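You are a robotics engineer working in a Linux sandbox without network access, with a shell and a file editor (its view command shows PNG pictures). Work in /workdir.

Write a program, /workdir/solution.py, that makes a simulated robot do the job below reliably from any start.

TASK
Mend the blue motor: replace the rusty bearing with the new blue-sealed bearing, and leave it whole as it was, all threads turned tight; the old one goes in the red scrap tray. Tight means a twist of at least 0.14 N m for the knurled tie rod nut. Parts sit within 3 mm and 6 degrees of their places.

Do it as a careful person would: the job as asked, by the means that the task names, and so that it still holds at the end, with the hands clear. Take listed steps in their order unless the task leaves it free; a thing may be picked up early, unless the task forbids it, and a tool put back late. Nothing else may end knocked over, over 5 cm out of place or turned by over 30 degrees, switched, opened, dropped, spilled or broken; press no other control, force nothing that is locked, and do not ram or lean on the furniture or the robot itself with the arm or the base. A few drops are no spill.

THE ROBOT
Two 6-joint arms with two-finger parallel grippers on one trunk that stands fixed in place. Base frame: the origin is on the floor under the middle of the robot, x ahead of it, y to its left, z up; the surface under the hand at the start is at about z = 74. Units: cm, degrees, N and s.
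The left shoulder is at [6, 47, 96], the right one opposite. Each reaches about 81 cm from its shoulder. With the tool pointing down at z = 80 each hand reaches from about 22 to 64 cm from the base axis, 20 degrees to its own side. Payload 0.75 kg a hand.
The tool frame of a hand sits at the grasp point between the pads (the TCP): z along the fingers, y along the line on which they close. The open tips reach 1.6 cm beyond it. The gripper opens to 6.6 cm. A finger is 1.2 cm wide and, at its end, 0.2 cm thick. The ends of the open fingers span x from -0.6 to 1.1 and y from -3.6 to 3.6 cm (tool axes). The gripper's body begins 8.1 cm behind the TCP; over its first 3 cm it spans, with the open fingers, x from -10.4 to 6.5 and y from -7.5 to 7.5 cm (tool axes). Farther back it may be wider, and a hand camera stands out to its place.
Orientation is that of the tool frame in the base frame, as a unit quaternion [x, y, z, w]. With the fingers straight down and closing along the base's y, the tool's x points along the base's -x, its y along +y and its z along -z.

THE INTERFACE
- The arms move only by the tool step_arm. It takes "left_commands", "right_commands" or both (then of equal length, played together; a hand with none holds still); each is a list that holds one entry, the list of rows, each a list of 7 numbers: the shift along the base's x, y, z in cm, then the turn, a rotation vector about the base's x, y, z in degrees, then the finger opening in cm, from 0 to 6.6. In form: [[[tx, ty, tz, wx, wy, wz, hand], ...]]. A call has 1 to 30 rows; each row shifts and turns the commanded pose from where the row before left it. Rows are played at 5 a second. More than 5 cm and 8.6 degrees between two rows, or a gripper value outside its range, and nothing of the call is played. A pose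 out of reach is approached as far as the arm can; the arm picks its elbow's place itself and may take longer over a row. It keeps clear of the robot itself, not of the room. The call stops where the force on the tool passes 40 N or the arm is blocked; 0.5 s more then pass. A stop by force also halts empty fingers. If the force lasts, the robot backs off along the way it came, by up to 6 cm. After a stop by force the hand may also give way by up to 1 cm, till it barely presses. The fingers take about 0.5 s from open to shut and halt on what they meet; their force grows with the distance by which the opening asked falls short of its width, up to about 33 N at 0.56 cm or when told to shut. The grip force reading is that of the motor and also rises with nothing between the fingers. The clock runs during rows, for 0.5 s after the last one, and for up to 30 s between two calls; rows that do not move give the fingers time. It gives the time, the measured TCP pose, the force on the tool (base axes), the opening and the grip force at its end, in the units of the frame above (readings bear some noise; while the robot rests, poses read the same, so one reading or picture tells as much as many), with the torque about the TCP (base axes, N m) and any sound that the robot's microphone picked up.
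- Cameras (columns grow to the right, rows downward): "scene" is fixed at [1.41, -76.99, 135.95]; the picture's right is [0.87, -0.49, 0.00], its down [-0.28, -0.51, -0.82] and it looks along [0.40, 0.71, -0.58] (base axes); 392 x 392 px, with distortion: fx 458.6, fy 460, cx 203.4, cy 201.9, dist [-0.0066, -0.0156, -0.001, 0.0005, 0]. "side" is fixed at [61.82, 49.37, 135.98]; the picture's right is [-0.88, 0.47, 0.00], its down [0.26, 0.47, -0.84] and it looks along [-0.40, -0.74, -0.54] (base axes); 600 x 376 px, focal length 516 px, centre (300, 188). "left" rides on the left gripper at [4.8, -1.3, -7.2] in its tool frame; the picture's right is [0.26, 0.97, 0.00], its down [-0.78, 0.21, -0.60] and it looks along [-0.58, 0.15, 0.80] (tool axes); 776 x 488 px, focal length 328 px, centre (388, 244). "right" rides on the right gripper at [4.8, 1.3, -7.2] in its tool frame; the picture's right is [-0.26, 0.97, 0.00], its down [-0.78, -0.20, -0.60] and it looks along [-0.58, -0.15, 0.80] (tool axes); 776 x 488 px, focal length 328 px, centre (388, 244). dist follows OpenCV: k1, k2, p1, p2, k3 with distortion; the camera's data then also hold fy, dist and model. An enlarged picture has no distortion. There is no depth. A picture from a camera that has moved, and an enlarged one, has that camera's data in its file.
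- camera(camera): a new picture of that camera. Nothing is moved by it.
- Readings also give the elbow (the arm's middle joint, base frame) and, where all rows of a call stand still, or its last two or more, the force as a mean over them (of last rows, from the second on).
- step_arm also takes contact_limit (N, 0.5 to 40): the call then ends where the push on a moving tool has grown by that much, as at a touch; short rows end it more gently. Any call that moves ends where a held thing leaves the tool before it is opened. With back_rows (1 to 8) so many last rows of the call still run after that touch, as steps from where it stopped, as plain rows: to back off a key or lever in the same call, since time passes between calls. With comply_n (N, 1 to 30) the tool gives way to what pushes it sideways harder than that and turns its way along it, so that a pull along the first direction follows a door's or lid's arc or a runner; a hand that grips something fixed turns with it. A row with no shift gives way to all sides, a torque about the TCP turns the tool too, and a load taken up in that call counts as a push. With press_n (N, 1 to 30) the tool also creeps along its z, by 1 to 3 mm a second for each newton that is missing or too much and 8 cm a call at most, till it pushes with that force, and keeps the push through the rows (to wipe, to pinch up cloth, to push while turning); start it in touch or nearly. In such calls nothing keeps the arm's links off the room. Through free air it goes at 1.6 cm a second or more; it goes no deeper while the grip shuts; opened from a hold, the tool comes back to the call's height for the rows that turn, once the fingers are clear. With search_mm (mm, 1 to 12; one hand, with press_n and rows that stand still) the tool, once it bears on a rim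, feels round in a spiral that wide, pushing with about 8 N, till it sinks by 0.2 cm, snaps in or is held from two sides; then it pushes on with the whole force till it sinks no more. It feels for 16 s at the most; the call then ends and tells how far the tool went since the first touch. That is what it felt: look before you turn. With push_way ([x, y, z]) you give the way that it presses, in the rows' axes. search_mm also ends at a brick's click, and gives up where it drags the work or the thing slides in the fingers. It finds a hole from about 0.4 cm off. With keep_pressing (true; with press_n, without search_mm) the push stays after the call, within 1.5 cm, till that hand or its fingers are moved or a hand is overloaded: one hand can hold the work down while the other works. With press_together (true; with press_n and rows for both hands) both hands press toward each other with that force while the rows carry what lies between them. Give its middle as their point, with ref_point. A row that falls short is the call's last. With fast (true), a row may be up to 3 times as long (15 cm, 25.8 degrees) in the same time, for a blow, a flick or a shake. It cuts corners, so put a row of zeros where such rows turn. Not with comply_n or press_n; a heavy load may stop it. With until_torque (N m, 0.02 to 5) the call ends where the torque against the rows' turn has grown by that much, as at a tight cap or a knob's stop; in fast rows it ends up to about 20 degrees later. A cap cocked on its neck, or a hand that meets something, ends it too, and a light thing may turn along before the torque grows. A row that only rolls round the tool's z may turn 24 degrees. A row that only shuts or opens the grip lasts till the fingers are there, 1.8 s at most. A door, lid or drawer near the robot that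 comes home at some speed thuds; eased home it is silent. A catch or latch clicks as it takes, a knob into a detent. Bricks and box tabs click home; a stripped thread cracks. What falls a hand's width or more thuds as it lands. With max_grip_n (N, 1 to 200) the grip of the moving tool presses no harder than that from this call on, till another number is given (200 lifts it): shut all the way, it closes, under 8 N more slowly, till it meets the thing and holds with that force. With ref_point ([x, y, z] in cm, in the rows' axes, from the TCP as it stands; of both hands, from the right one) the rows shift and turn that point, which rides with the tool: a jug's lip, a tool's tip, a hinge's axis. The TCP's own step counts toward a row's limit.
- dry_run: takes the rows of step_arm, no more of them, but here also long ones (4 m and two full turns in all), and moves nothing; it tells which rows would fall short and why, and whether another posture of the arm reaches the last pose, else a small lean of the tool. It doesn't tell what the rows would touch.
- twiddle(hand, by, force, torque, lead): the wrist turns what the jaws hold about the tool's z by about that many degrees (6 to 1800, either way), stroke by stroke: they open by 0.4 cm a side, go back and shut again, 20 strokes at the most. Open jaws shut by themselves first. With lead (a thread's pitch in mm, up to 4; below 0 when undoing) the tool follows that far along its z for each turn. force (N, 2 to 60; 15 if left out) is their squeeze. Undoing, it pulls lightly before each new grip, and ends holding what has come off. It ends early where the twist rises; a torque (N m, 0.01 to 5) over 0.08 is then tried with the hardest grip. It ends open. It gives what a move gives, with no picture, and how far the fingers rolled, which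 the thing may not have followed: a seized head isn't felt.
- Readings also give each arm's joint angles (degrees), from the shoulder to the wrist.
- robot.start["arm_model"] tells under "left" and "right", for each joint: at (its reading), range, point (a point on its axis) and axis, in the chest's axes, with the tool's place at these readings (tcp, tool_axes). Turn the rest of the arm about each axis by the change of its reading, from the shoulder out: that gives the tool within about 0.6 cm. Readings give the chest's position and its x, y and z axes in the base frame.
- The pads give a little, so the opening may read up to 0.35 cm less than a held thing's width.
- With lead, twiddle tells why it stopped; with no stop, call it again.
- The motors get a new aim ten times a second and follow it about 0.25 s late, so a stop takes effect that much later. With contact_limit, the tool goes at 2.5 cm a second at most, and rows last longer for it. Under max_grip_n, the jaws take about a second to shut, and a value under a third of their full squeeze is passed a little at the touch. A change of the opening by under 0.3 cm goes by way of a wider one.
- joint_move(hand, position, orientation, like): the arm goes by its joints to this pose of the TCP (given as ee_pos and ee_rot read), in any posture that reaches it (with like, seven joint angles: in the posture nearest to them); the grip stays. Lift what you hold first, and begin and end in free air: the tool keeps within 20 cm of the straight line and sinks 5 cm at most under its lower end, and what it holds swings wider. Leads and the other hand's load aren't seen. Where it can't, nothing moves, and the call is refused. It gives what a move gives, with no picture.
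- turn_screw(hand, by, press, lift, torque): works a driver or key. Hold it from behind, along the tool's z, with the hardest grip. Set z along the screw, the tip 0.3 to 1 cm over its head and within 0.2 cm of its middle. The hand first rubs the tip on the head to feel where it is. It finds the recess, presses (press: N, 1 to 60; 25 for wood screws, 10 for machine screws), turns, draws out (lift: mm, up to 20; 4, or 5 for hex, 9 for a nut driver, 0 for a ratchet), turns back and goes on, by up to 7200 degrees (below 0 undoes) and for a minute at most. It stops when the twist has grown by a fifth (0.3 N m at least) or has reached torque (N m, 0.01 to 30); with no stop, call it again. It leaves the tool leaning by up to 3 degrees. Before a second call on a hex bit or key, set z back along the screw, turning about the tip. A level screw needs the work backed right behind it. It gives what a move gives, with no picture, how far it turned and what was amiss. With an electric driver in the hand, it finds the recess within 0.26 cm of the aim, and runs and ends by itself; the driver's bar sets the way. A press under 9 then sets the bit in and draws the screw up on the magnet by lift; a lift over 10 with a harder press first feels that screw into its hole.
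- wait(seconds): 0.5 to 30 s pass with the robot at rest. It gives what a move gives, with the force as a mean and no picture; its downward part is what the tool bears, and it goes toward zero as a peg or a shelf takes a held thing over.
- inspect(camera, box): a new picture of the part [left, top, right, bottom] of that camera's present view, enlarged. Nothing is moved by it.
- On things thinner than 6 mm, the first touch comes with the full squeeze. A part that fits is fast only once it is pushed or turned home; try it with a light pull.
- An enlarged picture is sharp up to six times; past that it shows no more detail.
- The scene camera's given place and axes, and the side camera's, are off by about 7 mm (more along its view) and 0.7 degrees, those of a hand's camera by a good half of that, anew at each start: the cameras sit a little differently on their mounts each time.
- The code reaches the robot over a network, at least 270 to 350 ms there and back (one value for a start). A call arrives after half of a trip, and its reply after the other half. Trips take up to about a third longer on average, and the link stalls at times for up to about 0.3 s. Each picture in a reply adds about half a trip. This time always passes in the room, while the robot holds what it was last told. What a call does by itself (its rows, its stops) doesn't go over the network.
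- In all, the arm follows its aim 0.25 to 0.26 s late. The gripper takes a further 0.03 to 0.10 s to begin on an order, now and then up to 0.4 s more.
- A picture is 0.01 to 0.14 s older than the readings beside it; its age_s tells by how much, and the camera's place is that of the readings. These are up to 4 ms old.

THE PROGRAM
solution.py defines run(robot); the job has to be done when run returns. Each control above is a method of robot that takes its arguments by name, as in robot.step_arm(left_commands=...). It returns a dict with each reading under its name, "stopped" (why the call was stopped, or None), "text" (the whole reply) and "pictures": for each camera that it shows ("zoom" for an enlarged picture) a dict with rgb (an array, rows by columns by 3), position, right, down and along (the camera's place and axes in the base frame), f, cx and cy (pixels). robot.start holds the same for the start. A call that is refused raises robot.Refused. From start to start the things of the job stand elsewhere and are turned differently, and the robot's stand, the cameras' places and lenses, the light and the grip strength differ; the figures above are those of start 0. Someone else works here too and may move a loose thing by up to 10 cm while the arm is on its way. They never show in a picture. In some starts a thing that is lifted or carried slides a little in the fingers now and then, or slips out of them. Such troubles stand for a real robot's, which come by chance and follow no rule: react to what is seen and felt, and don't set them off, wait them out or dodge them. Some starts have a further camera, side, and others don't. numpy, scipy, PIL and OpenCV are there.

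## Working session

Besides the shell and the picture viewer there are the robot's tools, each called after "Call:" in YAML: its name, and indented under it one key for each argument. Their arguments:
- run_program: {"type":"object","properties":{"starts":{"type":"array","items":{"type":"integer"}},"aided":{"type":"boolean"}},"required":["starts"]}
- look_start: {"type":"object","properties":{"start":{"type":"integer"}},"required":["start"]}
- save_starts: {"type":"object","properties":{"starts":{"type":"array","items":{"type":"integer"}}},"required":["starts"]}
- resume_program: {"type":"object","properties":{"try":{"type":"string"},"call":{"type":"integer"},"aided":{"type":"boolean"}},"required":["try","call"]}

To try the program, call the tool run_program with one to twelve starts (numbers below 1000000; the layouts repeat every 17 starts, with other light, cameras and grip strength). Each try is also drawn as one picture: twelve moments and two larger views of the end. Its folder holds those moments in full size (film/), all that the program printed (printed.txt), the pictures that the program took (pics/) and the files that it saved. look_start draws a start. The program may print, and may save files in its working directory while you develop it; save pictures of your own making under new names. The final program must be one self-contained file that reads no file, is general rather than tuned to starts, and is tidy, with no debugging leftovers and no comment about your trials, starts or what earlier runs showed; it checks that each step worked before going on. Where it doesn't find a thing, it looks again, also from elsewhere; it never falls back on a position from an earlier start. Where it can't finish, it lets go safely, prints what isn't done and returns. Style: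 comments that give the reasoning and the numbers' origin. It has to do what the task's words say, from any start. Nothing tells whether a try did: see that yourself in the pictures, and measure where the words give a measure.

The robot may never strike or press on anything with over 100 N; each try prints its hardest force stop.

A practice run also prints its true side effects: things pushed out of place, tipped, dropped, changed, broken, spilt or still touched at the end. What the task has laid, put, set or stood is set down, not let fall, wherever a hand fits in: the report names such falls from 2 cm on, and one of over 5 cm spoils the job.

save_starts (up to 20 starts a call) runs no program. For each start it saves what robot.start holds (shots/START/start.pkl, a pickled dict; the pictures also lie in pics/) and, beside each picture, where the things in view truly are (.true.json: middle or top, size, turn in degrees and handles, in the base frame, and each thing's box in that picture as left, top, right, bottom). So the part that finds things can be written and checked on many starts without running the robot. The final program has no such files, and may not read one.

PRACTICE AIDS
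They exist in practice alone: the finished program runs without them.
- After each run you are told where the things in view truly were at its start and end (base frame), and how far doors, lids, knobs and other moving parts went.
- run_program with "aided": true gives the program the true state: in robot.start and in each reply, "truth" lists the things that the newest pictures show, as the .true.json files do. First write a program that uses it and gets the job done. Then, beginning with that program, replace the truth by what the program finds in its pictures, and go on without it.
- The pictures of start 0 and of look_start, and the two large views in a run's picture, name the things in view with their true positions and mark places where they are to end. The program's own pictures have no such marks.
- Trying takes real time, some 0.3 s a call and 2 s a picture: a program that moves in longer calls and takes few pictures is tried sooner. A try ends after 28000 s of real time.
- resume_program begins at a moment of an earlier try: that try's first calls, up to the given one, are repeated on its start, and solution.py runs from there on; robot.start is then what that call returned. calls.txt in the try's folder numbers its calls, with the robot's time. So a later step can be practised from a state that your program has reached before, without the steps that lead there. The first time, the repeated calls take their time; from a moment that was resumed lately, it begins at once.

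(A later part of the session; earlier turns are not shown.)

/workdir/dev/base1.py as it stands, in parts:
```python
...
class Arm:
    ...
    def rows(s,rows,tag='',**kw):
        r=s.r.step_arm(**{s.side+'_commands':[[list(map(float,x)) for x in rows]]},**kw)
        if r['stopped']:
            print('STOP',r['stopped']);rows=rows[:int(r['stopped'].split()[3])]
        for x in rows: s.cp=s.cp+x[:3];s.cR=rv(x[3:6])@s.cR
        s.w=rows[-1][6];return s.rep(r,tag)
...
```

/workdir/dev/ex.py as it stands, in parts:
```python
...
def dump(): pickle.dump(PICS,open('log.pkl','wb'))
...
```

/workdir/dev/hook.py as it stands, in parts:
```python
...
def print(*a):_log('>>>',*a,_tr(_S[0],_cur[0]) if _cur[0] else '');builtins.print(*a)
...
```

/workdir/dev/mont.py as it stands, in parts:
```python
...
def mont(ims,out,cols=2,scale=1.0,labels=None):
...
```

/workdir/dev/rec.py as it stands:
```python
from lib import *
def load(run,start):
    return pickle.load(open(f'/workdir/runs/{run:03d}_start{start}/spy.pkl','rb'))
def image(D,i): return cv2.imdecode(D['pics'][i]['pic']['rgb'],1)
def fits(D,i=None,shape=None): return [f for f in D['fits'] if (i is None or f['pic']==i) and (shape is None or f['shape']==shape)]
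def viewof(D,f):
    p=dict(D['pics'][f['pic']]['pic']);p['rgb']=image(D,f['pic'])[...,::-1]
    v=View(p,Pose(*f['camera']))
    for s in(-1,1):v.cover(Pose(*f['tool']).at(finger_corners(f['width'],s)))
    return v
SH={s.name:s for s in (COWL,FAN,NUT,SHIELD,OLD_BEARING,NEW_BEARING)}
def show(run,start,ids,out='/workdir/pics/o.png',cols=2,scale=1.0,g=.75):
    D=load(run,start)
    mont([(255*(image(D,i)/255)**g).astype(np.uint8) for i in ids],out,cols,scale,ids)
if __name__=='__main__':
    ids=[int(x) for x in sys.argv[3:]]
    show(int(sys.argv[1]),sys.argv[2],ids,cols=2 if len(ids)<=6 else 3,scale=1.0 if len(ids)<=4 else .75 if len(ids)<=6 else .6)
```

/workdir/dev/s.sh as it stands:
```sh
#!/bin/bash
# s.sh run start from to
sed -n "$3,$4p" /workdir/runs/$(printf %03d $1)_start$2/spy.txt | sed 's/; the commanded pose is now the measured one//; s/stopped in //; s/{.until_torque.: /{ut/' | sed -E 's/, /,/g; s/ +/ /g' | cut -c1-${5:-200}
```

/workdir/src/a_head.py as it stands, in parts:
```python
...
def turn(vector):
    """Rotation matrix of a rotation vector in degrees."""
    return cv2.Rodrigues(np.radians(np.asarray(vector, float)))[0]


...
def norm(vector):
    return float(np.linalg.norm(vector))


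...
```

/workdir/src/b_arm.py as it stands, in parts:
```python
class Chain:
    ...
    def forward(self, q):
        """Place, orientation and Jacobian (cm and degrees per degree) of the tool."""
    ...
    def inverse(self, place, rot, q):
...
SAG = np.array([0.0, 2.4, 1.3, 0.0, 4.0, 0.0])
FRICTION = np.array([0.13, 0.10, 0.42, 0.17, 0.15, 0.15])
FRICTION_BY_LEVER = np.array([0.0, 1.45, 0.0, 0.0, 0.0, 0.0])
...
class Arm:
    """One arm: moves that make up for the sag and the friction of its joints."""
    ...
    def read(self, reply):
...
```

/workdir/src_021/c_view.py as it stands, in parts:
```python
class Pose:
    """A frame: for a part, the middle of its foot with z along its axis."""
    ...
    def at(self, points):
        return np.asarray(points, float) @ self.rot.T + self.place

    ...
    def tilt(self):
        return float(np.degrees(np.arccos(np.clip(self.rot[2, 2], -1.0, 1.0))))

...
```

```bash
cd /workdir && sed -n '/102 t247/,+9p' runs/022_start2/log.txt | cut -c1-200; dev/s.sh 22 2 101 109 190; echo; sed -n '/scrap \[rusty/,+14p' runs/022_start3/log.txt | head -15| cut -c1-200;  sed -n '/scrap \[rusty/,+8p' runs/022_start5/log.txt | head -9| cut -c1-200; sed -n '/281 t633/,+12p' runs/022_start6/log.txt | cut -c1-200
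```

```text
    [102 t247] release nut -> None F[ 0.  0. -6.] T[25.4, 28.7, 75.0] y-180.0 t0
[102 t247] park [nut]
    [106 t255] examine nut -> True [37.14 10.54 84.45] y89.1 t0.0 q0.87 slant[-1.52  2.07] T[37.0, 10.5, 85.6] y-90.0 t0 pic15 fits[0.85, 0.87]
>>> nut: the left arm stays 1.2 cm off its aim T[37.0, 10.5, 85.6] y-90.0 t0
[107 t258] let_go [left,nut]
[109 t262] park [nut]
    [111 t264] examine nut -> True [37.12 10.51 84.44] y89.1 t0.0 q0.83 slant[-1.53  2.07] T[37.0, 10.5, 85.6] y-90.0 t0 pic16 fits[0.83, 0.83]
>>> nut: the left arm stays 1.4 cm off its aim T[37.0, 10.5, 85.6] y-90.0 t0
[112 t266] let_go [left,nut]
[114 t270] park [nut]
101 l t244.8 n4 [0.6,-0.62,1.11,-1.06,-0.82,-0.43] 3.27 -> [25.76,28.24,77.02] F[-0.72,0.89,-5.5] Tz-0.05 w3.23 g0.1 T[25.4,28.7,75.0] y-180.0 t0
102 l t246.8 n6 [0.62,-0.64,3.47,-0.76,-0.69,0.02] 3.27 -> [26.49,27.57,80.45] F[0.1,0.1,-5.8] Tz-0.11 w3.23 g0.0 T[25.4,28.7,75.0] y-180.0 t0
103 l t249.6 n9 [0.5,-0.48,13.02,-0.68,-0.73,-0.2] 3.27 -> [27.07,26.88,93.25] F[0.9,0.1,-4.4] Tz0.01 w3.23 g0.2 T[37.0,10.5,85.6] y-90.0 t0
104 l t252.0 n8 [0.47,-0.49,0.58,-12.51,3.14,157.91] 3.27 -> [27.58,26.25,94.37] F[-3.9,4.3,-2.2] Tz-0.02 w3.23 g0.1 T[37.0,10.5,85.6] y-90.0 t0
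105 l t255.1 n11 [10.01,-16.53,-0.76,2.02,1.82,-5.95] 3.27 -> [37.72,9.62,93.36] F[-6.6,8.0,-2.5] Tz-0.01 w3.23 g0.1 T[37.0,10.5,85.6] y-90.0 t0
106 inspect {'camera': 'left','box': [299,74,493,195]} pic15
107 l t257.7 n5 [0.06,0.44,-3.7,0.5,0.18,0.41] 3.27 -> [37.71,9.76,90.05] F[1.0,-1.9,3.2] Tz0.01 w3.23 g0.1 T[37.0,10.5,85.6] y-90.0 t0
108 l t259.4 n4 [0.55,-0.99,1.94,-0.16,-0.48,-0.12] 3.27 -> [38.17,9.2,91.39] F[-5.96,7.75,-1.03] Tz-0.02 w3.23 g0.1 T[37.0,10.5,85.6] y-90.0 t0
109 l t261.6 n7 [0.46,-0.56,6.21,-0.23,-0.72,-0.17] 3.27 -> [38.93,8.47,96.97] F[-3.0,2.7,-2.9] Tz0.01 w3.23 g0.1 T[37.0,10.5,85.6] y-90.0 t0

[201 t483] scrap [rusty bearing]
    [205 t495] examine rusty bearing -> False  slant[-1.59 -3.71] T[42.0, 0.0, 84.9] y-89.0 t0 pic20 fits[0.17, 0.22]
    [205 t495] search [rusty bearing]
      [209 t506] examine rusty bearing -> True [42.26  0.58 84.86] y-89.0 t0.0 q0.82 slant[ 0.21 -2.56] T[42.0, 0.0, 84.9] y-89.0 t0 pic21 fits[0.82, 0.2]
  [209 t506] approach rusty bearing -> False 
    [212 t516] examine rusty bearing -> False  slant[-1.58 -3.72] T[42.0, 0.0, 84.9] y-89.0 t0 pic22 fits[0.19, 0.29]
    [212 t516] search [rusty bearing]
      [216 t528] examine rusty bearing -> True [42.29  0.54 84.88] y-89.0 t0.0 q0.84 slant[ 0.21 -2.56] T[42.0, 0.0, 84.9] y-89.0 t0 pic23 fits[0.84, 0.23]
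  [216 t528] approach rusty bearing -> False 
    [219 t538] examine rusty bearing -> False  slant[-1.58 -3.72] T[42.0, 0.0, 84.9] y-89.0 t0 pic24 fits[0.19, 0.26]
    [219 t538] search [rusty bearing]
      [223 t549] examine rusty bearing -> True [42.29  0.56 84.87] y-89.0 t0.0 q0.82 slant[ 0.22 -2.56] T[42.0, 0.0, 84.9] y-89.0 t0 pic25 fits[0.82, 0.2]
  [223 t549] approach rusty bearing -> False 
    [226 t560] examine rusty bearing -> False  slant[-1.59 -3.71] T[42.0, 0.0, 84.9] y-89.0 t0 pic26 fits[0.19, 0.22]
    [226 t560] search [rusty bearing]
[166 t413] scrap [rusty bearing]
    [171 t426] examine rusty bearing -> False  slant[0.4 0.3] T[37.0, 10.0, 84.9] y-90.0 t0 pic19 fits[0.26, 0.14]
    [171 t426] search [rusty bearing]
      [175 t438] examine rusty bearing -> True [36.52  9.61 84.59] y-89.7 t0.0 q0.85 slant[ 4.15 -0.94] T[37.0, 10.0, 84.9] y-90.0 t0 pic20 fits[0.85, 0.24]
  [175 t438] approach rusty bearing -> False 
    [179 t449] examine rusty bearing -> False  slant[0.4 0.3] T[37.0, 10.0, 84.9] y-90.0 t0 pic21 fits[0.27, 0.19]
    [179 t449] search [rusty bearing]
      [183 t461] examine rusty bearing -> True [36.51  9.63 84.6 ] y-89.7 t0.0 q0.84 slant[ 4.15 -0.92] T[37.0, 10.0, 84.9] y-90.0 t0 pic22 fits[0.84, 0.25]
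  [183 t461] approach rusty bearing -> False 
  [281 t633] examine end shield -> True [41.81  9.72 83.93] y-88.3 t0.0 q0.80 slant[0.67 0.83] T[41.9, 10.0, 85.0] y-90.0 t0 pic36 fits[0.78, 0.8]
[281 t633] fit [nut]
    [285 t642] examine nut -> False  slant[0.7  0.82] T[26.0, 29.9, 75.0] y-136.0 t0 pic37 fits[0.42, 0.42]
    [285 t642] search [nut]
      [287 t646] sighting nut -> None 
      [290 t650] sighting nut -> None 
      [293 t656] sighting nut -> None 
      [296 t662] sighting nut -> None 
      [299 t666] sighting nut -> None 
      [302 t672] sighting nut -> None 
      [306 t682] sighting nut -> None 
      [309 t686] sighting nut -> None 
      [312 t692] sighting nut -> None 
```

```bash
cd /workdir && dev/s.sh 22 2 88 101 170; cd dev; python3 - <<'E'
from rec import *
import collections
for st in (2,10,0):
  D=load(22,st);K=collections.Counter(k for c in D['calls'] for k in c['r']);print({k:v for k,v in K.items() if v<len(D['calls'])*.9})
  for c in D['calls']:
    if c['name']=='joint_move':print(c['n'],c['k']['hand'],c['k']['position'],c['r'][c['k']['hand']+'_ee_pos'],c['r']['clock'],c['r']['stopped'])
D=load(22,2)
for c in D['calls']:
    if 90<=c['n']<=103:print(c['n'],c['r']['left_joint angles'],c['r']['left_elbow'])
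print(pickle.load(open('/workdir/shots/2/start.pkl','rb'))['arm_model']['left']['range'])
E
```

```text
88 l t217.7 n17 [0.28,-0.05,0.22,-14.21,-4.99,285.81] 0.0 -> [37.09,19.59,87.38] F[1.0,0.1,1.0] Tz-0.04 w2.08 g32.6 T[37.0,19.5,86.1] y29.0 t1
89 l t220.0 n7 [0.26,-0.1,1.44,-0.58,-0.62,-0.28] 0.0 -> [37.16,19.5,88.11] F[0.17,-0.09,-5.22] Tz-0.05 w2.08 g33.7 T[37.1,19.4,86.9] y29.0 t1
90 l t222.1 n6 [-0.04,0.03,1.46,-0.01,-0.02,-0.01] 0.0 -> [37.1,19.57,89.41] F[0.6,-0.1,-5.1] Tz-0.03 w2.08 g32.7 T[37.0,19.5,88.2] y29.0 t1
91 l t224.2 n5 [-0.08,0.07,3.27,0.16,0.01,-0.07] 0.0 -> [37.08,19.56,92.78] F[0.3,-0.5,-5.4] Tz-0.03 w2.08 g33.1 T[37.0,19.5,91.5] y29.0 t1
92 l t228.2 n15 [-0.18,0.13,-0.7,10.41,4.96,-206.79] 0.0 -> [36.99,19.62,92.87] F[-2.0,1.4,-1.9] Tz0.0 w2.08 g33.5 T[36.9,19.7,91.6] y-179.0 t1
93 l t231.1 n10 [-12.17,9.44,-0.5,-0.15,0.28,-1.88] 0.0 -> [25.06,28.84,92.66] F[5.5,-4.2,-0.9] Tz-0.01 w2.08 g33.1 T[37.0,10.5,85.6] y-90.0 t0
94 l t234.0 n10 [0.01,0.2,-15.6,0.74,0.6,0.1] 0.0 -> [24.97,29.04,77.48] F[0.6,-1.0,3.2] Tz0.07 w2.08 g33.1 T[24.9,29.1,76.2] y-179.0 t2
95 l t235.5 n3 [0.57,-0.64,-0.12,-0.77,-0.78,-0.4] 0.0 -> [25.23,28.76,77.19] F[-3.3,3.0,2.6] Tz0.11 w2.08 g32.4 T[25.2,28.9,75.9] y-179.0 t2
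96 l t237.0 n3 [-0.57,0.5,-0.54,0.66,0.65,0.14] 0.0 -> [25.14,28.86,76.91] F[1.2,-1.8,2.9] Tz0.05 w2.08 g33.1 T[25.1,29.0,75.6] y-180.0 t2
97 l t238.5 n3 [0.26,-0.27,-0.21,-0.33,-0.32,0.0] 0.0 -> [25.12,28.88,76.57] F[-1.0,0.6,2.7] Tz0.05 w2.08 g32.8 T[25.1,29.0,75.3] y-179.0 t2
98 l t239.5 n3 [-0.23,0.31,-0.42,0.33,0.33,0.11] 0.0 -> [25.12,28.88,76.57] F[-0.6,0.7,1.9] Tz0.03 w2.08 g33.1 T[25.1,29.0,75.3] y-179.0 t2
99 l t241.4 n5 [-0.01,-0.0,-0.31,0.0,0.01,0.0] 0.0 -> [25.24,28.76,76.55] F[-0.6,1.3,4.3] Tz0.04 w2.08 g32.4 T[25.2,28.9,75.3] y-179.0 t2
100 l t242.9 n5 [-0.03,-0.04,-0.32,-0.0,-0.0,-0.12] 0.0 -> [25.38,28.58,76.42] F[-1.2,1.2,3.1] Tz0.02 w2.08 g33.2 T[25.4,28.7,75.1] y-180.0 t2
101 l t244.8 n4 [0.6,-0.62,1.11,-1.06,-0.82,-0.43] 3.27 -> [25.76,28.24,77.02] F[-0.72,0.89,-5.5] Tz-0.05 w3.23 g0.1 T[25.4,28.7,75.0] y-180.0 t0
{"right joints allow a turn about the tool's z of": 2, 'left_mean force': 9, 'right_mean force': 9, 'heard': 2, 'left hand out of reach, approached as far as the arm can': 2}
1 left [28.0, 35.24, 104.0] [28.01, 35.17, 103.63] 2.7 None
2 right [28.0, -35.26, 104.0] [28.01, -35.24, 103.54] 5.0 None
{"right joints allow a turn about the tool's z of": 23, 'left_mean force': 49, 'right_mean force': 49, 'heard': 2, 'stops so far': 356, 'stopped in row 12 (left hand)': 1, 'stopped in row 6 (left hand)': 1, 'stopped in row 17 (left hand)': 1}
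1 left [28.0, 35.26, 104.0] [28.13, 35.19, 103.66] 2.7 None
2 right [28.0, -35.24, 104.0] [27.97, -35.08, 103.64] 4.9 None
153 left [42.09, 1.69, 89.16] [41.91, 1.96, 87.57] 386.2 None
379 left [43.93, 0.07, 88.97] [43.69, 0.38, 87.28] 850.0 None
{"left joints allow a turn about the tool's z of": 132, "right joints allow a turn about the tool's z of": 141, 'left_mean force': 22, 'right_mean force': 22, 'heard': 2, 'stopped in row 7 (right hand)': 1}
1 left [28.0, 35.24, 104.0] [28.05, 35.1, 103.57] 3.2 None
2 right [28.0, -35.26, 104.0] [27.99, -35.16, 103.6] 5.0 None
271 right [49.28, -21.92, 87.02] [48.94, -22.13, 85.76] 614.4 None
90 [42.7, 17.4, 0.0, 99.3, -3.0, 63.2, 145.3] [16.85, 37.11, 122.63]
91 [42.7, 14.9, 0.0, 96.1, -2.9, 69.1, 145.0] [15.93, 38.12, 123.28]
92 [42.7, 14.8, 0.0, 96.0, -2.8, 69.6, -62.2] [15.93, 38.12, 123.28]
93 [45.5, -11.6, 0.0, 129.3, -2.8, 62.5, -60.9] [5.85, 47.04, 126.56]
94 [45.3, 12.5, 0.0, 139.8, -5.2, 28.2, -58.1] [14.62, 38.13, 123.93]
95 [45.3, 13.3, 0.0, 139.4, -5.2, 27.3, -58.0] [14.76, 38.29, 123.88]
96 [45.3, 13.8, 0.0, 139.7, -5.3, 26.5, -58.0] [14.96, 37.78, 123.7]
97 [45.2, 14.5, 0.0, 139.7, -5.4, 25.9, -58.0] [15.36, 37.71, 123.59]
98 [45.2, 14.5, 0.0, 139.7, -5.4, 25.9, -58.0] [15.36, 37.71, 123.59]
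99 [45.2, 14.6, 0.0, 139.7, -5.4, 25.4, -58.0] [15.33, 37.56, 123.33]
100 [45.2, 15.0, 0.0, 139.5, -5.4, 24.9, -58.4] [15.42, 37.17, 123.38]
101 [45.2, 14.2, 0.0, 138.6, -5.3, 26.3, -58.5] [15.4, 37.6, 123.73]
102 [45.2, 8.2, 0.0, 136.4, -4.4, 33.6, -59.6] [12.83, 39.79, 124.76]
103 [45.3, -8.8, 0.0, 125.2, -2.7, 60.8, -62.0] [7.13, 45.99, 126.7]
[[-175.0, 175.0], [-104.0, 70.0], [0.0, 0.0], [2.0, 178.0], [-175.0, 175.0], [-105.0, 126.0], [-175.0, 175.0]]
```

```bash
cd /workdir/dev && python3 - <<'E'
from rec import *
import glob
for d in sorted(glob.glob('/workdir/runs/02[12]_start*')):
  D=pickle.load(open(d+'/spy.pkl','rb'))
  o=[]
  for c in D['calls']:
    for k in c['r']:
      if 'reach' in k or 'short' in k:
        s=k.split()[0];r=c['r'];p=np.array(r[s+'_ee_pos']);R=Rotation.from_quat(r[s+'_ee_rot']).as_matrix()
        o.append((c['n'],s[0],round(norm(p-19.97*R[:,2]-[6,47*(1 if s=='left' else -1),96]),1),r[s+'_joint angles'][6]));last=(k,r[k])
  if o:print(d[-11:],len(o),o[:4],last)
E
grep -h "examine cowl" ../runs/022_start5/log.txt ../runs/022_start3/log.txt | cut -c1-200; python3 - <<'E'
from rec import *
a=load(22,5);b=load(22,3);c=load(22,6)
mont([image(a,19),image(b,20),image(a,20),image(c,37)],'/workdir/pics/o.png',2,.8,[1,2,3,4])
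E
```

```text
021_start10 14 [(622, 'l', 60.6, -37.2), (634, 'l', 38.3, 174.8), (635, 'l', 38.2, 175.1), (638, 'l', 38.7, -175.3)] ('left hand out of reach, approached as far as the arm can', "row 1 (row 1: the arm would meet the robot's body; short by 1.0 cm and 8.0 degrees)")
021_start12 1 [(364, 'l', 60.6, 89.6)] ('left hand out of reach, approached as far as the arm can', 'row 3 (row 3: the arm is stretched; short by 1.2 cm and 1.0 degrees)')
021_start14 1 [(182, 'l', 59.9, -92.8)] ('left hand out of reach, approached as far as the arm can', 'row 2 (row 2: joint 2 at its end (1 is at the shoulder); short by 0.3 cm and 0.0 degrees)')
/021_start2 1 [(675, 'l', 60.5, 0.1)] ('left hand out of reach, approached as far as the arm can', 'row 1 (row 1: joint 5 at its end (1 is at the shoulder); short by 1.8 cm and 1.0 degrees)')
/021_start3 21 [(243, 'l', 60.6, -119.4), (244, 'l', 60.6, -119.4), (245, 'l', 60.4, -175.0), (248, 'l', 59.9, -175.2)] ('left hand out of reach, approached as far as the arm can', 'row 1 (row 1: joint 6 at its end (1 is at the shoulder); short by 3.2 cm and 7.0 degrees)')
/021_start9 7 [(136, 'l', 60.6, 88.2), (138, 'l', 60.6, 88.3), (139, 'l', 60.6, 88.4), (141, 'l', 60.5, 90.3)] ('left hand out of reach, approached as far as the arm can', 'row 7 (row 7: joint 2 at its end (1 is at the shoulder); short by 0.5 cm and 1.0 degrees)')
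/022_start2 2 [(98, 'l', 26.4, -58.0), (100, 'l', 26.5, -58.4)] ('left hand out of reach, approached as far as the arm can', "row 3 (row 3: the arm would meet the robot's body; short by 0.4 cm and 0.0 degrees)")
  [6 t10] examine cowl -> True [36.39  9.55 83.7 ] y-0.9 t0.0 q0.99 slant[ 4.32 -1.35] T[37.0, 10.0, 87.5] y-90.0 t0 pic2 fits[0.17, 0.99]
  [19 t34] examine cowl -> True [36.95  9.85 83.81] y0.1 t0.0 q0.94 slant[0.4 0.3] T[37.0, 10.0, 87.5] y-90.0 t0 pic7 fits[0.93, 0.94]
    [22 t52] examine cowl -> True [36.51  9.56 83.83] y-0.7 t0.0 q0.92 slant[ 4.26 -1.34] T[37.0, 10.0, 87.5] y-90.0 t0 pic8 fits[0.92, 0.92]
    [24 t55] examine cowl -> True [36.53  9.55 83.8 ] y-0.2 t0.0 q0.88 slant[ 4.21 -1.05] T[37.0, 10.0, 87.5] y-90.0 t0 pic9 fits[0.86, 0.88]
  [6 t10] examine cowl -> True [42.29  0.8  83.82] y1.0 t0.0 q0.98 slant[ 0.37 -2.53] T[42.0, 0.0, 87.5] y-90.0 t0 pic2 fits[0.19, 0.98]
  [19 t32] examine cowl -> True [41.34 -0.1  83.79] y3.7 t0.0 q0.94 slant[-2.03 -3.91] T[42.0, 0.0, 87.5] y-90.0 t0 pic7 fits[0.09, 0.94]
    [22 t52] examine cowl -> True [42.25  0.74 83.94] y0.8 t0.0 q0.91 slant[ 0.18 -2.58] T[42.0, 0.0, 87.5] y-90.0 t0 pic8 fits[0.91, 0.91]
    [24 t55] examine cowl -> True [42.23  0.64 83.92] y0.9 t0.0 q0.89 slant[ 0.19 -2.57] T[42.0, 0.0, 87.5] y-90.0 t0 pic9 fits[0.89, 0.88]
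```

View /workdir/pics/o.png

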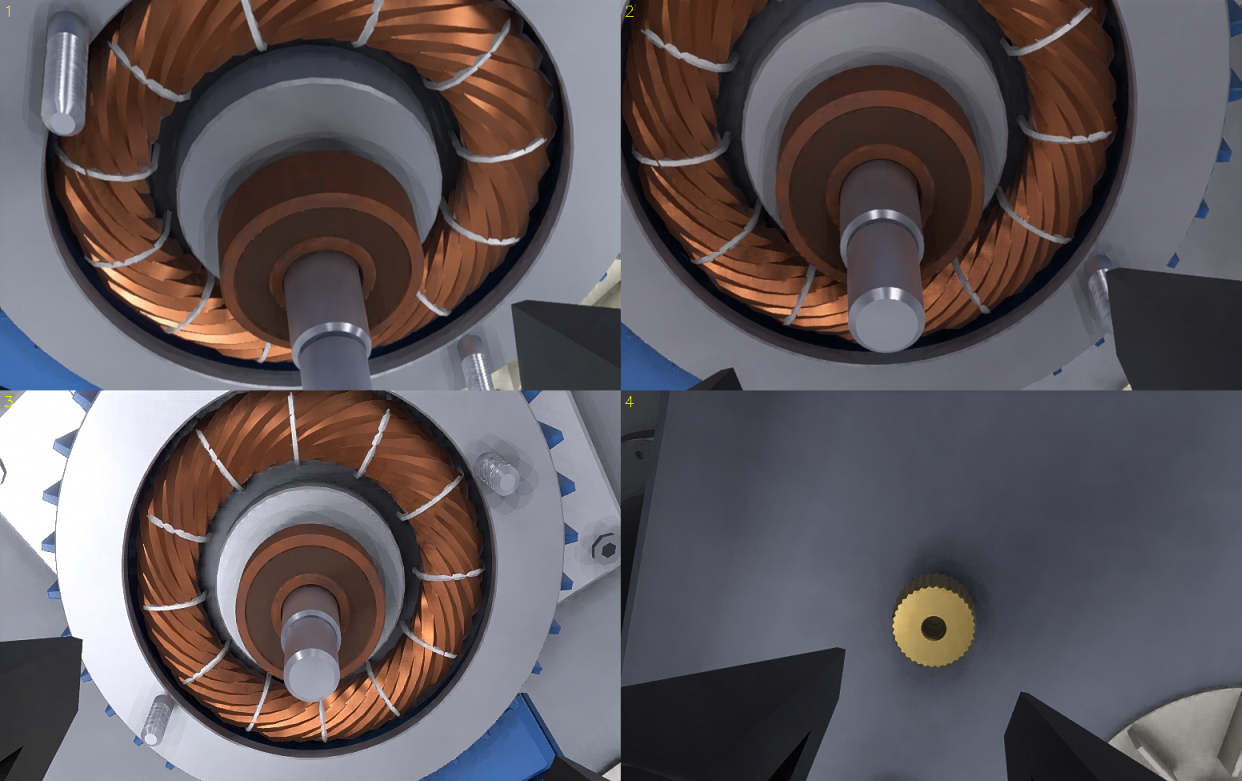

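```bash
cd /workdir/dev && cat > q1.py <<'E'
from rec import *
import glob,collections,sys
NM={'cowl':'cowl','fan':'cream fan','nut':'nut','end shield':'shield','rusty bearing':'rusty','new bearing':'sealed','open motor':'shield'}
H=collections.defaultdict(list)
for d in sorted(glob.glob(f'/workdir/runs/{sys.argv[1]}_start*')):
  D=pickle.load(open(d+'/spy.pkl','rb'))
  for i in sorted({f['pic'] for f in D['fits']}):
    F=[f for f in D['fits'] if f['pic']==i];f=max(F,key=lambda f:f['pose'][2])
    if f['shape']=='open motor':H[f['shape']].append((f['pose'][2],d[-7:],i));continue
    T=[t for t in D['pics'][i]['truth'] if NM[f['shape']] in t['name'] and 'centre' in t]
    P=Pose(*f['pose']);c=P.at([0,0,SH[f['shape']].height/2])
    t=min(T,key=lambda t:norm(c-t['centre'])) if T else None
    ok=t is not None and norm(c-t['centre'])<1.6 and t['tilt']<15
    H[f['shape']+(' held' if f['held'] else ' motor' if c[2]>82 else ' table')+('' if ok else ' FALSE')].append((P.quality,d[-7:],i))
for k,v in sorted(H.items()):
    q=np.array([x[0] for x in v]);v=sorted(v,reverse='FALSE' in k)
    print(k.ljust(28),len(v),np.percentile(q,[0,10,50,100]).round(2),[(x[1],x[2]) for x in v[:3]])
E
python3 q1.py '02[12]'
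```

```text
cowl motor                   81 [0.18 0.87 0.92 0.99] [('_start6', 2), ('_start6', 3), ('_start0', 7)]
cowl motor FALSE             5 [0.92 0.93 0.97 0.99] [('_start5', 2), ('_start5', 2), ('start14', 2)]
end shield held              116 [0.65 0.72 0.79 0.85] [('_start0', 33), ('start14', 32), ('_start9', 33)]
end shield motor             94 [0.42 0.65 0.72 0.89] [('_start3', 17), ('_start4', 10), ('_start9', 10)]
end shield table             46 [0.71 0.74 0.83 0.92] [('start10', 61), ('start10', 106), ('start10', 114)]
end shield table FALSE       2 [0.09 0.09 0.13 0.17] [('start13', 32), ('start13', 31)]
fan held                     21 [0.77 0.78 0.85 0.9 ] [('_start2', 70), ('_start2', 69), ('_start2', 68)]
fan motor                    48 [0.79 0.82 0.87 0.94] [('_start0', 9), ('_start5', 11), ('_start0', 11)]
fan table                    2 [0.89 0.89 0.92 0.95] [('_start2', 50), ('_start2', 49)]
new bearing held             48 [0.56 0.65 0.81 0.97] [('_start7', 30), ('start15', 26), ('_start5', 24)]
new bearing motor            17 [0.73 0.78 0.85 0.91] [('_start6', 27), ('start14', 28), ('_start0', 27)]
new bearing table            37 [0.81 0.84 0.9  1.  ] [('start13', 23), ('start13', 22), ('_start0', 24)]
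new bearing table FALSE      4 [0.   0.02 0.44 0.95] [('start14', 21), ('start14', 20), ('_start4', 24)]
nut held                     153 [0.86 0.89 0.91 0.98] [('_start0', 41), ('_start4', 116), ('_start4', 161)]
nut held FALSE               71 [0.59 0.62 0.88 0.92] [('_start4', 142), ('_start4', 65), ('_start4', 61)]
nut motor                    148 [0.8  0.89 0.94 1.  ] [('_start9', 40), ('_start2', 16), ('_start4', 15)]
nut motor FALSE              6 [0.15 0.16 0.21 0.83] [('_start0', 42), ('_start0', 43), ('start14', 76)]
nut table                    53 [0.47 0.91 0.96 1.  ] [('start13', 40), ('start12', 41), ('_start5', 32)]
nut table FALSE              13 [0.   0.   0.42 0.81] [('_start0', 38), ('_start0', 37), ('_start0', 39)]
open motor                   18 [0.57 0.6  0.82 0.91] [('start13', 26), ('start14', 25), ('start14', 22)]
rusty bearing motor          133 [0.19 0.27 0.83 0.99] [('_start3', 22), ('_start3', 34), ('_start3', 74)]
rusty bearing motor FALSE    39 [0.2  0.22 0.25 0.36] [('_start5', 31), ('_start5', 69), ('_start5', 71)]
rusty bearing table          12 [0.66 0.68 0.73 0.78] [('_start2', 20), ('_start2', 19), ('_start6', 23)]
```

```bash
cd /workdir/dev && cat > q2.py <<'E'
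from rec import *
import sys
for a in sys.argv[1:]:
    run,st,i=map(int,a.split(':'));D=load(run,st)
    for f in fits(D,i):
        g,p=Pose(*f['guess']),Pose(*f['pose']);print(a,f['shape'],'guess',g.place.round(2),'fit',p.place.round(2),'t%.1f q%.2f'%(p.tilt(),p.quality),f['args'][:2],'cam',f['camera'][0].round(0))
E
python3 q2.py 22:6:37 22:13:40 22:13:31 22:13:32 21:6:2 22:6:2 22:6:3 21:3:17 22:3:17 22:4:10 22:0:7; grep -n "sink nut\|release nut" ../runs/022_start6/log.txt | head -4 | cut -c1-150; sed -n '/fit \[end shield/,+14p' ../runs/022_start13/log.txt | cut -c1-170
```

```text
22:6:37 nut guess [25.83 29.69 73.9 ] fit [26.22 28.9  72.36] t0.0 q0.42 (0.5, 180.0) cam [24. 34. 89.]
22:6:37 nut guess [25.83 29.69 73.9 ] fit [26.22 28.9  72.36] t0.0 q0.42 (0.5, 180.0) cam [24. 34. 89.]
22:13:40 nut guess [23.98 19.24 74.07] fit [23.59 18.89 72.81] t0.0 q0.47 (0.5, 180.0) cam [29. 21. 89.]
22:13:40 nut guess [24.25 19.24 74.07] fit [23.59 18.89 72.81] t0.0 q0.47 (0.5, 180.0) cam [29. 21. 89.]
22:13:31 end shield guess [51.97 43.26 74.04] fit [51.99 43.26 74.24] t0.7 q0.09 (np.float64(1.1448297301831005), 8.0) cam [47. 42. 86.]
22:13:31 end shield guess [51.17 42.73 74.04] fit [51.21 42.68 73.98] t0.5 q0.04 (np.float64(1.1448297301831005), 8.0) cam [47. 42. 86.]
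22:13:32 end shield guess [51.97 43.26 74.04] fit [52.16 43.29 74.19] t0.1 q0.10 (np.float64(1.0770853675029148), 180.0) cam [47. 42. 92.]
22:13:32 end shield guess [55.17 41.66 74.04] fit [54.96 41.67 74.4 ] t1.0 q0.17 (np.float64(1.0770853675029148), 180.0) cam [47. 42. 92.]
21:6:2 cowl guess [41.  10.  83.6] fit [40.65 10.28 83.53] t5.0 q0.16 (4.0, 180.0) cam [ 36.  14. 109.]
21:6:2 cowl guess [42.2 10.  83.6] fit [42.13  9.47 83.62] t1.2 q0.96 (4.0, 180.0) cam [ 36.  14. 109.]
22:6:2 cowl guess [41.  10.  83.6] fit [40.69 10.32 83.45] t4.9 q0.12 (np.float64(4.271286769425189), 180.0) cam [ 36.  14. 109.]
22:6:2 cowl guess [42.2 10.  83.6] fit [41.65  9.6  84.26] t4.9 q0.18 (np.float64(4.271286769425189), 180.0) cam [ 36.  14. 109.]
22:6:3 cowl guess [47.47 12.68 83.6 ] fit [47.6  12.83 83.36] t0.3 q0.07 (np.float64(4.383970904201908), 180.0) cam [ 42.  17. 109.]
22:6:3 cowl guess [42.67  9.48 83.6 ] fit [42.7   9.29 83.96] t10.1 q0.20 (np.float64(4.383970904201908), 180.0) cam [ 42.  17. 109.]
21:3:17 end shield guess [42.28  0.6  84.25] fit [42.24  0.6  84.31] t1.0 q0.42 (1.5, 8.0) cam [38.  5. 95.]
21:3:17 end shield guess [42.28  0.6  84.25] fit [42.24  0.6  84.31] t1.0 q0.42 (1.5, 8.0) cam [38.  5. 95.]
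22:3:17 nut guess [42.13 -4.82 84.81] fit [42.1  -4.85 84.95] t0.2 q0.91 (0.5, 8.0) cam [45. -9. 97.]
22:3:17 nut guess [42.13 -5.09 84.81] fit [42.1  -4.85 84.95] t0.1 q0.91 (0.5, 8.0) cam [45. -9. 97.]
22:4:10 fan guess [47.    9.65 86.89] fit [46.95  9.63 86.92] t0.6 q0.87 (np.float64(1.0936001706900622), 180.0) cam [ 43.  12. 104.]
22:4:10 fan guess [47.    9.65 86.89] fit [46.95  9.63 86.92] t0.6 q0.87 (np.float64(1.0936001706900622), 180.0) cam [ 43.  12. 104.]
22:0:7 cowl guess [37.05  0.03 83.62] fit [35.94 -2.01 83.76] t17.8 q0.23 (np.float64(4.263882633364937), 180.0) cam [ 30.  -9. 110.]
22:0:7 cowl guess [37.05 -1.17 83.62] fit [37.38 -1.09 83.48] t1.5 q0.95 (np.float64(4.263882633364937), 180.0) cam [ 30.  -9. 110.]
32:    [103 t249] sink nut -> 0.05 F[-6.  7. 15.] T[27.9, 22.0, 75.0] y172.0 t0
33:    [105 t253] release nut -> None F[-0. -0. -6.] T[27.9, 22.0, 75.0] y172.0 t0
40:    [149 t376] sink nut -> -0.06 F[-3.  2. 17.] T[26.0, 29.9, 75.0] y-136.0 t0
41:    [151 t380] release nut -> None F[ 0.  0. -6.] T[26.0, 29.9, 75.0] y-136.0 t0
[259 t592] fit [end shield]
    [263 t601] examine end shield -> True [51.97 43.26 74.04] y-45.1 t0.0 q0.90 slant[ 0.58 -1.88] T[51.9, 43.2, 75.0] y-46.0 t0 pic30 fits[0.9, 0.9]
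    [265 t605] examine end shield -> False  slant[ 0.58 -1.87] T[57.3, 40.3, 75.0] y-49.0 t0 pic31 fits[0.09, 0.04]
  [265 t605] approach end shield -> False 
    [268 t610] examine end shield -> False  slant[ 0.58 -1.88] T[57.3, 40.3, 75.0] y-49.0 t0 pic32 fits[0.1, 0.17]
    [268 t610] search [end shield]
      [270 t614] sighting end shield -> [57.18 40.57 74.12] y0.0 t0.0 q1.10 
  [270 t614] approach end shield -> False 
    [272 t619] examine end shield -> True [57.27 40.45 74.04] y-48.5 t0.0 q0.92 slant[ 0.72 -1.79] T[57.3, 40.3, 75.0] y-49.0 t0 pic34 fits[0.92, 0.92]
  [272 t619] approach end shield -> False 
    [274 t622] examine end shield -> True [57.32 40.41 74.05] y-48.5 t0.0 q0.91 slant[ 0.7  -1.78] T[57.3, 40.3, 75.0] y-49.0 t0 pic35 fits[0.91, 0.9]
    [276 t626] examine end shield -> True [57.26 40.39 74.04] y-48.4 t0.0 q0.83 slant[ 0.65 -1.7 ] T[57.3, 40.3, 75.0] y-49.0 t0 pic36 fits[0.83, 0.83]
  [277 t628] approach end shield -> True roll 4 lean 0.4 stretch 52.6 miss [-0.1  -0.   -0.11]
  [279 t633] insert [left]
    [283 t641] measure_hold end shield -> [41.99 15.2  90.35] y-89.6 t0.5 q0.83 inhand[0.23 0.   2.29] turn[-0.02 -0.55  0.06] T[42.0, 15.0, 91.2] y-90.0 t1 pic37
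```

```bash
cd /workdir && dev/s.sh 22 10 136 156 190; echo; dev/s.sh 22 10 195 204 190; echo;  dev/s.sh 22 0 266 273 190
```

```text
136 l t343.5 n17 [0.14,0.16,-0.78,0.85,13.0,286.06] 0.0 -> [41.89,0.53,87.4] F[6.9,-8.4,0.4] Tz0.0 w2.05 g33.2 T[42.0,0.5,86.3] y31.0 t1
137 l t345.8 n7 [0.0,0.06,-0.22,0.64,0.45,-0.19] 0.0 -> [41.88,0.54,87.79] F[-7.0,9.56,-1.56] Tz0.02 w2.05 g33.8 T[42.0,0.5,86.7] y31.0 t1
138 l t349.8 n15 [-0.01,0.01,0.5,-0.81,-12.31,-285.72] 3.17 -> [41.85,0.56,87.35] F[10.8,-14.1,0.0] Tz0.02 w3.14 g0.0 T[42.0,0.5,86.1] y31.0 t0
139 l t351.3 n3 [-0.21,-0.15,0.44,-0.73,-0.54,-0.34] 3.17 -> [41.8,0.62,87.49] F[13.1,-16.3,0.1] Tz0.02 w3.14 g0.0 T[42.0,0.5,86.1] y31.0 t0
140 l t355.9 n17 [0.17,0.16,-0.76,-0.19,13.7,286.16] 0.0 -> [41.92,0.8,87.59] F[1.2,-1.1,3.3] Tz-0.23 w2.06 g32.8 T[42.0,0.5,86.1] y-135.0 t0
141 l t358.2 n7 [0.08,0.24,0.0,0.85,0.38,-1.31] 0.0 -> [41.91,0.79,87.8] F[3.27,-4.37,0.29] Tz-0.03 w2.06 g33.4 T[42.0,0.5,86.3] y-135.0 t0
142 l t362.2 n15 [0.02,-0.06,0.3,-0.52,-11.53,-284.45] 3.17 -> [41.95,0.73,87.73] F[-1.3,1.2,-0.5] Tz-0.01 w3.19 g0.1 T[42.0,0.5,86.1] y-135.0 t0
143 l t363.7 n3 [-0.33,-0.41,-0.61,-0.29,0.17,-0.55] 3.17 -> [41.84,0.37,87.89] F[2.4,-2.9,1.6] Tz-0.02 w3.19 g0.0 T[42.0,0.5,86.1] y-135.0 t0
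144 l t365.1 n3 [0.2,0.41,-1.18,1.06,0.62,0.3] 3.17 -> [41.67,0.57,86.79] F[-11.0,14.9,-2.2] Tz0.01 w3.19 g0.1 T[42.0,0.5,86.1] y-135.0 t0
145 l t366.6 n3 [0.17,-0.18,2.0,-1.55,-1.21,0.24] 3.17 -> [41.81,0.64,87.02] F[1.6,-2.7,-3.3] Tz-0.04 w3.19 g0.0 T[42.0,0.5,86.1] y-135.0 t0
146 l t368.0 n3 [-0.26,-0.24,0.24,-0.22,-0.18,-0.35] 3.17 -> [41.84,0.57,87.49] F[13.8,-17.1,-0.5] Tz-0.02 w3.19 g0.1 T[42.0,0.5,86.1] y-135.0 t0
147 l t372.7 n17 [0.18,0.15,-0.6,-1.92,15.52,285.8] 0.0 -> [41.88,0.52,87.51] F[6.2,-7.6,0.5] Tz-0.08 w2.04 g33.3 T[42.0,0.5,86.1] y149.0 t0
148 l t374.9 n7 [-0.0,-0.01,0.24,0.23,0.11,-0.71] 0.0 -> [41.9,0.46,87.84] F[8.51,-10.56,1.11] Tz0.03 w2.04 g32.4 T[42.0,0.4,86.5] y149.0 t0
149 l t379.0 n15 [0.05,-0.09,0.12,2.02,-16.75,-284.87] 3.17 -> [41.94,0.37,87.92] F[-4.3,3.8,-2.1] Tz0.02 w3.13 g0.0 T[42.0,0.5,86.1] y149.0 t0
150 l t380.5 n3 [-0.12,0.04,-0.91,0.92,0.61,-0.19] 3.17 -> [41.96,0.41,87.99] F[-4.6,6.4,0.6] Tz0.0 w3.13 g0.1 T[42.0,0.5,86.1] y149.0 t0
151 l t381.9 n3 [-0.16,-0.08,-0.34,0.29,0.22,-0.01] 3.17 -> [41.81,0.38,87.57] F[-1.4,3.0,1.0] Tz0.01 w3.13 g0.0 T[42.0,0.5,86.1] y149.0 t0
152 l t385.2 n17 [0.15,0.02,0.76,-0.7,12.57,285.86] 0.0 -> [41.91,1.96,87.57] F[-0.5,1.5,1.9] Tz-0.06 w0.62 g33.6 row 12 (left hand): the force on the tool passed its limit at 40 N (the read
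153 l t386.2 n0 joint_move -> [41.91,1.96,87.57] F[10.3,-11.9,5.2] Tz-0.08 w0.62 g33.1 T[42.0,0.5,86.1] y146.0 t0
154 l t388.1 n4 [0.0,0.0,0.0,0.0,0.0,0.0] 3.27 -> [41.89,1.73,88.22] F[2.36,-2.77,2.06] Tz-0.03 w3.3 g0.1 T[42.0,0.5,86.1] y145.0 t0
155 l t390.6 n8 [-0.13,-0.09,5.43,-2.51,-1.99,-0.19] 3.27 -> [41.83,1.8,92.48] F[-3.3,4.9,-3.9] Tz0.0 w3.3 g0.1 T[42.0,0.5,86.1] y145.0 t0
156 l t393.0 n7 [-0.03,0.03,-0.51,0.95,4.41,134.09] 3.27 -> [41.81,1.78,91.98] F[10.0,-13.2,1.0] Tz0.0 w3.3 g0.1 T[42.0,0.5,86.1] y145.0 t0

195 l t483.2 n12 [-0.06,0.16,6.73,-0.34,-0.74,0.13] 0.0 -> [41.93,4.96,91.61] F[0.8,0.3,-6.6] Tz0.02 w4.26 g32.6 T[41.9,5.2,90.3] y-89.0 t0
196 l t484.7 n3 [-0.29,0.15,0.83,0.55,0.93,-0.36] 0.0 -> [41.72,5.19,92.33] F[1.0,0.2,-6.6] Tz-0.01 w4.26 g33.3 T[41.6,5.4,91.0] y-89.0 t1
197 l t489.0 n17 [14.31,30.19,-1.94,0.66,0.52,30.28] 0.0 -> [55.84,34.95,92.38] F[-7.6,2.0,-2.5] Tz-0.02 w4.26 g33.4 T[55.6,35.1,91.1] y-59.0 t1
198 l t491.6 n9 [0.17,-0.14,-15.35,-0.33,-0.21,0.11] 0.0 -> [56.08,34.91,77.66] F[0.9,-1.6,1.1] Tz-0.03 w4.26 g33.3 T[55.9,34.9,76.3] y-60.0 t1
199 l t493.1 n3 [0.06,0.0,-0.36,-0.12,-0.11,0.24] 0.0 -> [56.21,34.84,77.31] F[2.0,-0.9,0.7] Tz-0.04 w4.26 g33.3 T[56.0,34.9,76.0] y-59.0 t1
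200 l t494.6 n3 [-0.03,-0.1,-0.31,0.17,-0.04,-0.28] 0.0 -> [56.06,34.91,76.81] F[-2.0,0.7,1.3] Tz0.01 w4.26 g33.3 T[55.8,34.9,75.5] y-59.0 t1
201 l t496.1 n3 [0.28,-0.01,0.49,-0.03,-0.88,-0.1] 0.0 -> [56.22,34.89,76.78] F[1.8,-1.3,-0.7] Tz0.04 w4.26 g32.7 T[56.0,34.9,75.5] y-60.0 t1
202 l t497.5 n3 [-0.27,0.01,-1.1,0.03,0.89,0.1] 0.0 -> [56.22,34.93,76.43] F[0.2,0.6,2.8] Tz0.04 w4.26 g32.5 T[56.0,34.9,75.1] y-60.0 t1
203 l t498.9 n3 [-0.06,0.01,-0.31,0.04,0.18,0.0] 0.0 -> [56.24,34.91,76.33] F[-2.9,-0.2,5.4] Tz-0.03 w4.26 g32.9 T[56.0,34.9,75.0] y-60.0 t0
204 l t500.8 n5 [0.02,-0.17,-0.31,-0.04,-0.18,-0.0] 0.0 -> [56.26,34.91,76.31] F[-8.3,3.0,10.4] Tz0.01 w4.26 g33.0 T[56.0,34.9,75.0] y-60.0 t0

266 inspect {'camera': 'right','box': [298,110,492,232]} pic36
267 r t606.9 n6 [0.09,0.08,-2.11,0.15,-0.02,-0.1] 3.27 -> [48.83,-22.02,76.41] F[-1.6,-1.2,2.4] Tz-0.06 w3.26 g0.0 T[48.9,-21.8,75.0] y-86.0 t0
268 r t609.0 n5 [0.02,0.27,0.71,0.34,-0.43,0.34] 0.0 -> [48.79,-21.98,76.38] F[1.66,1.21,-0.13] Tz0.03 w2.02 g33.0 T[48.8,-21.8,75.1] y-87.0 t1
269 r t611.1 n6 [0.41,-0.09,2.39,0.32,-0.97,-0.28] 0.0 -> [48.83,-22.18,77.84] F[1.5,2.0,-5.2] Tz-0.05 w2.02 g32.7 T[48.8,-22.0,76.5] y-87.0 t1
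270 r t613.3 n11 [-0.72,-0.25,14.93,-0.02,0.28,0.12] 0.0 -> [48.94,-22.13,85.82] F[1.6,1.6,3.2] Tz0.02 w0.0 g25.3 row 7 (right hand): the held thing left the tool T[45.1,-22.1,75.0] y-87.0 t
271 r t614.4 n0 joint_move -> [48.94,-22.13,85.76] F[4.9,1.6,0.5] Tz-0.02 w0.0 g25.6 T[45.1,-22.1,75.0] y-87.0 t180
272 r t616.3 n4 [0.0,0.0,0.0,0.0,0.0,0.0] 3.27 -> [48.97,-22.09,85.75] F[5.59,3.11,0.18] Tz-0.01 w3.31 g0.2 T[45.1,-22.1,75.0] y-87.0 t180
273 r t618.6 n7 [0.01,0.03,4.76,0.56,-0.88,0.0] 3.27 -> [48.83,-22.19,89.59] F[0.7,0.5,-3.9] Tz-0.02 w3.31 g0.1 T[45.1,-22.1,75.0] y-87.0 t180
```

```bash
cd /workdir/dev && cat > t5.py <<'E'
from rec import *
import glob,sys
def R(q):return Rotation.from_quat(q).as_matrix()
def moves(run,st,side):
    D=load(run,st);S=pickle.load(open(f'/workdir/shots/{st%17}/start.pkl','rb'));out=[]
    class Rb:start=S
    arm=Arm(Rb,side);aim=None
    for c in D['calls']:
        k,r=c['k'],c['r']
        if c['name']=='joint_move':
            if k['hand']==side:aim=(np.array(k['position']),R(k['orientation']));arm.read(r)
            continue
        if side+'_commands' not in k:continue
        q0=arm.q;arm.read(r)
        if r.get('stopped') or any('reach' in x for x in r):aim=None
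        if aim is None:continue
        p,rot=aim;qa=[arm.chain.inverse(p,rot,q0)];rows=k[side+'_commands'][0]
        for row in rows:
            p=p+row[:3];rot=turn(row[3:6])@rot;qa.append(arm.chain.inverse(p,rot,qa[-1]))
        aim=(p,rot);J=arm.chain.forward(arm.q)[2]
        out.append(dict(st=st,side=side,n=c['n'],q0=q0,q=arm.q,qa=np.array(qa),lev=np.degrees(J[:3])/100,w=arm.width,ask=rows[-1][6],F=arm.force,z=arm.place[2],J=J,stretch=norm(arm.place-19.97*arm.rot[:,2]-arm.chain.shoulder)))
    return out
if __name__=='__main__':
    M=[]
    for d in sorted(glob.glob(f'/workdir/runs/{int(sys.argv[1]):03d}_start*')):
        for side in('left','right'):M+=moves(int(sys.argv[1]),int(d.split('start')[1]),side)
    pickle.dump(M,open(f'/tmp/moves{sys.argv[1]}.pkl','wb'));print(len(M))
E
python3 t5.py 22; cat > t6.py <<'E'
from rec import *
M=pickle.load(open('/tmp/moves22.pkl','rb'))
free=[m for m in M if m['ask']>0 and m['w']>3 and abs(m['qa'][-1,5]-m['qa'][0,5])<60]
for j in range(6):
  print('joint',j)
  for lo,hi in((0,50),(50,57),(57,59.3),(59.3,61)):
    A=[m for m in free if lo<m['stretch']<=hi]
    res=np.array([m['qa'][-1,j]-m['q'][j]-SAG[j]*m['lev'][2,j] for m in A]);dq=np.array([m['q'][j]-m['q0'][j] for m in A]);fr=np.array([FRICTION[j]+FRICTION_BY_LEVER[j]*abs(m['lev'][2,j]) for m in A])
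    s=f'  {lo}-{hi} fr{fr.mean():.2f}'
    for a,b in((-99,-2),(-2,-.6),(-.6,-.2),(-.2,.2),(.2,.6),(.6,2),(2,99)):
        k=(dq>a)&(dq<=b);s+=' | %3d %5.2f %4.2f'%(k.sum(),np.median(res[k]),1.48*np.median(abs(res[k]-np.median(res[k])))) if k.sum()>3 else ' |'+' '*15
    print(s)
  if j==4:break
E
python3 t6.py
```

```text
5080
joint 0
  0-50 fr0.13 | 194 -0.18 0.19 |   4 -0.22 0.11 |  18 -0.12 0.08 | 341  0.02 0.10 |  44  0.09 0.10 |   4  0.15 0.07 |  15  0.17 0.15
  50-57 fr0.13 |   9 -0.16 0.07 |   6 -0.13 0.09 |  30 -0.12 0.05 | 597  0.00 0.12 |  67  0.10 0.07 |   9  0.13 0.06 | 139  0.16 0.09
  57-59.3 fr0.13 |                |                |  10 -0.13 0.09 | 175  0.02 0.09 |  12  0.04 0.03 |                |  55  0.20 0.10
  59.3-61 fr0.13 |                |                |  18 -0.09 0.06 | 231  0.00 0.11 |  28  0.10 0.06 |   7  0.09 0.06 |  34  0.17 0.12
joint 1
  0-50 fr0.63 | 306 -0.33 0.32 |  10 -0.72 0.11 |  16 -0.67 0.12 | 176  0.07 0.21 |  17  0.68 0.11 |  19  0.83 0.20 |  76  0.74 0.13
  50-57 fr0.87 |  56 -0.81 0.14 |  42 -0.76 0.24 |  62 -0.79 0.16 | 334  0.06 0.33 |  93  0.89 0.17 |  88  0.93 0.17 | 182  0.91 0.20
  57-59.3 fr0.94 |                |  26 -0.84 0.34 |  25 -0.76 0.23 |  97 -0.03 1.44 |  22  0.79 0.17 |  20  0.79 0.30 |  66  1.02 0.21
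  59.3-61 fr0.95 |                |  37 -0.60 0.38 |  48 -0.71 0.33 | 113 -0.07 1.21 |  51  0.81 0.24 |  29  0.65 0.27 |  41  0.67 0.61
joint 2
  0-50 fr0.42 |  57 -0.48 0.19 |  37 -0.37 0.20 |  41 -0.40 0.14 | 176 -0.08 0.25 |  51  0.27 0.18 |  36  0.22 0.24 | 222  0.29 0.23
  50-57 fr0.42 | 189 -0.50 0.36 |  64 -0.32 0.25 |  79 -0.37 0.23 | 224 -0.07 0.34 |  96  0.16 0.29 | 105  0.13 0.39 | 100  0.26 0.37
  57-59.3 fr0.42 |  84 -0.54 0.44 |  47 -0.12 0.30 |  30 -0.49 0.53 |  25 -0.11 0.83 |  15  0.44 0.29 |  37 -0.10 0.59 |  21  0.27 0.54
  59.3-61 fr0.42 |  52  0.06 1.35 |  63  0.05 0.52 |  35 -0.29 0.60 |  52 -0.32 0.75 |  27  0.13 0.53 |  62 -0.18 0.55 |  30  0.09 0.79
joint 3
  0-50 fr0.17 |  14 -0.00 0.39 |  34 -0.06 0.10 |  73 -0.06 0.16 | 298  0.02 0.13 | 108  0.03 0.13 |  90 -0.02 0.11 |               
  50-57 fr0.17 |   9 -0.20 0.29 |  47 -0.02 0.12 |  88  0.01 0.14 | 580  0.03 0.11 | 108  0.10 0.13 |  17  0.13 0.14 |   8  0.08 0.05
  57-59.3 fr0.17 |                |  32 -0.09 0.11 |  16 -0.05 0.14 | 169  0.01 0.09 |  31  0.09 0.11 |   9  0.08 0.03 |               
  59.3-61 fr0.17 |                |                |  31  0.01 0.10 | 235  0.04 0.10 |  48  0.10 0.15 |   5  0.12 0.05 |               
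joint 4
  0-50 fr0.15 | 158 -0.03 0.31 |  21  0.03 0.19 |  36  0.04 0.24 | 125  0.04 0.18 |  31  0.05 0.30 |  17  0.05 0.15 | 232  0.20 0.18
  50-57 fr0.15 | 212  0.02 0.37 |  80  0.10 0.26 | 106 -0.04 0.26 | 190  0.03 0.21 |  82  0.05 0.18 |  63  0.22 0.34 | 124  0.17 0.26
  57-59.3 fr0.15 |  52  0.17 0.44 |  33  0.22 0.33 |  21 -0.04 0.33 |  30 -0.07 0.39 |  30  0.21 0.36 |  46 -0.10 0.20 |  47  0.16 0.32
  59.3-61 fr0.15 |  20  0.18 0.57 |  53  0.13 0.46 |  38  0.07 0.37 |  59 -0.01 0.67 |  51  0.14 0.40 |  51 -0.24 0.40 |  49 -0.07 0.83
```

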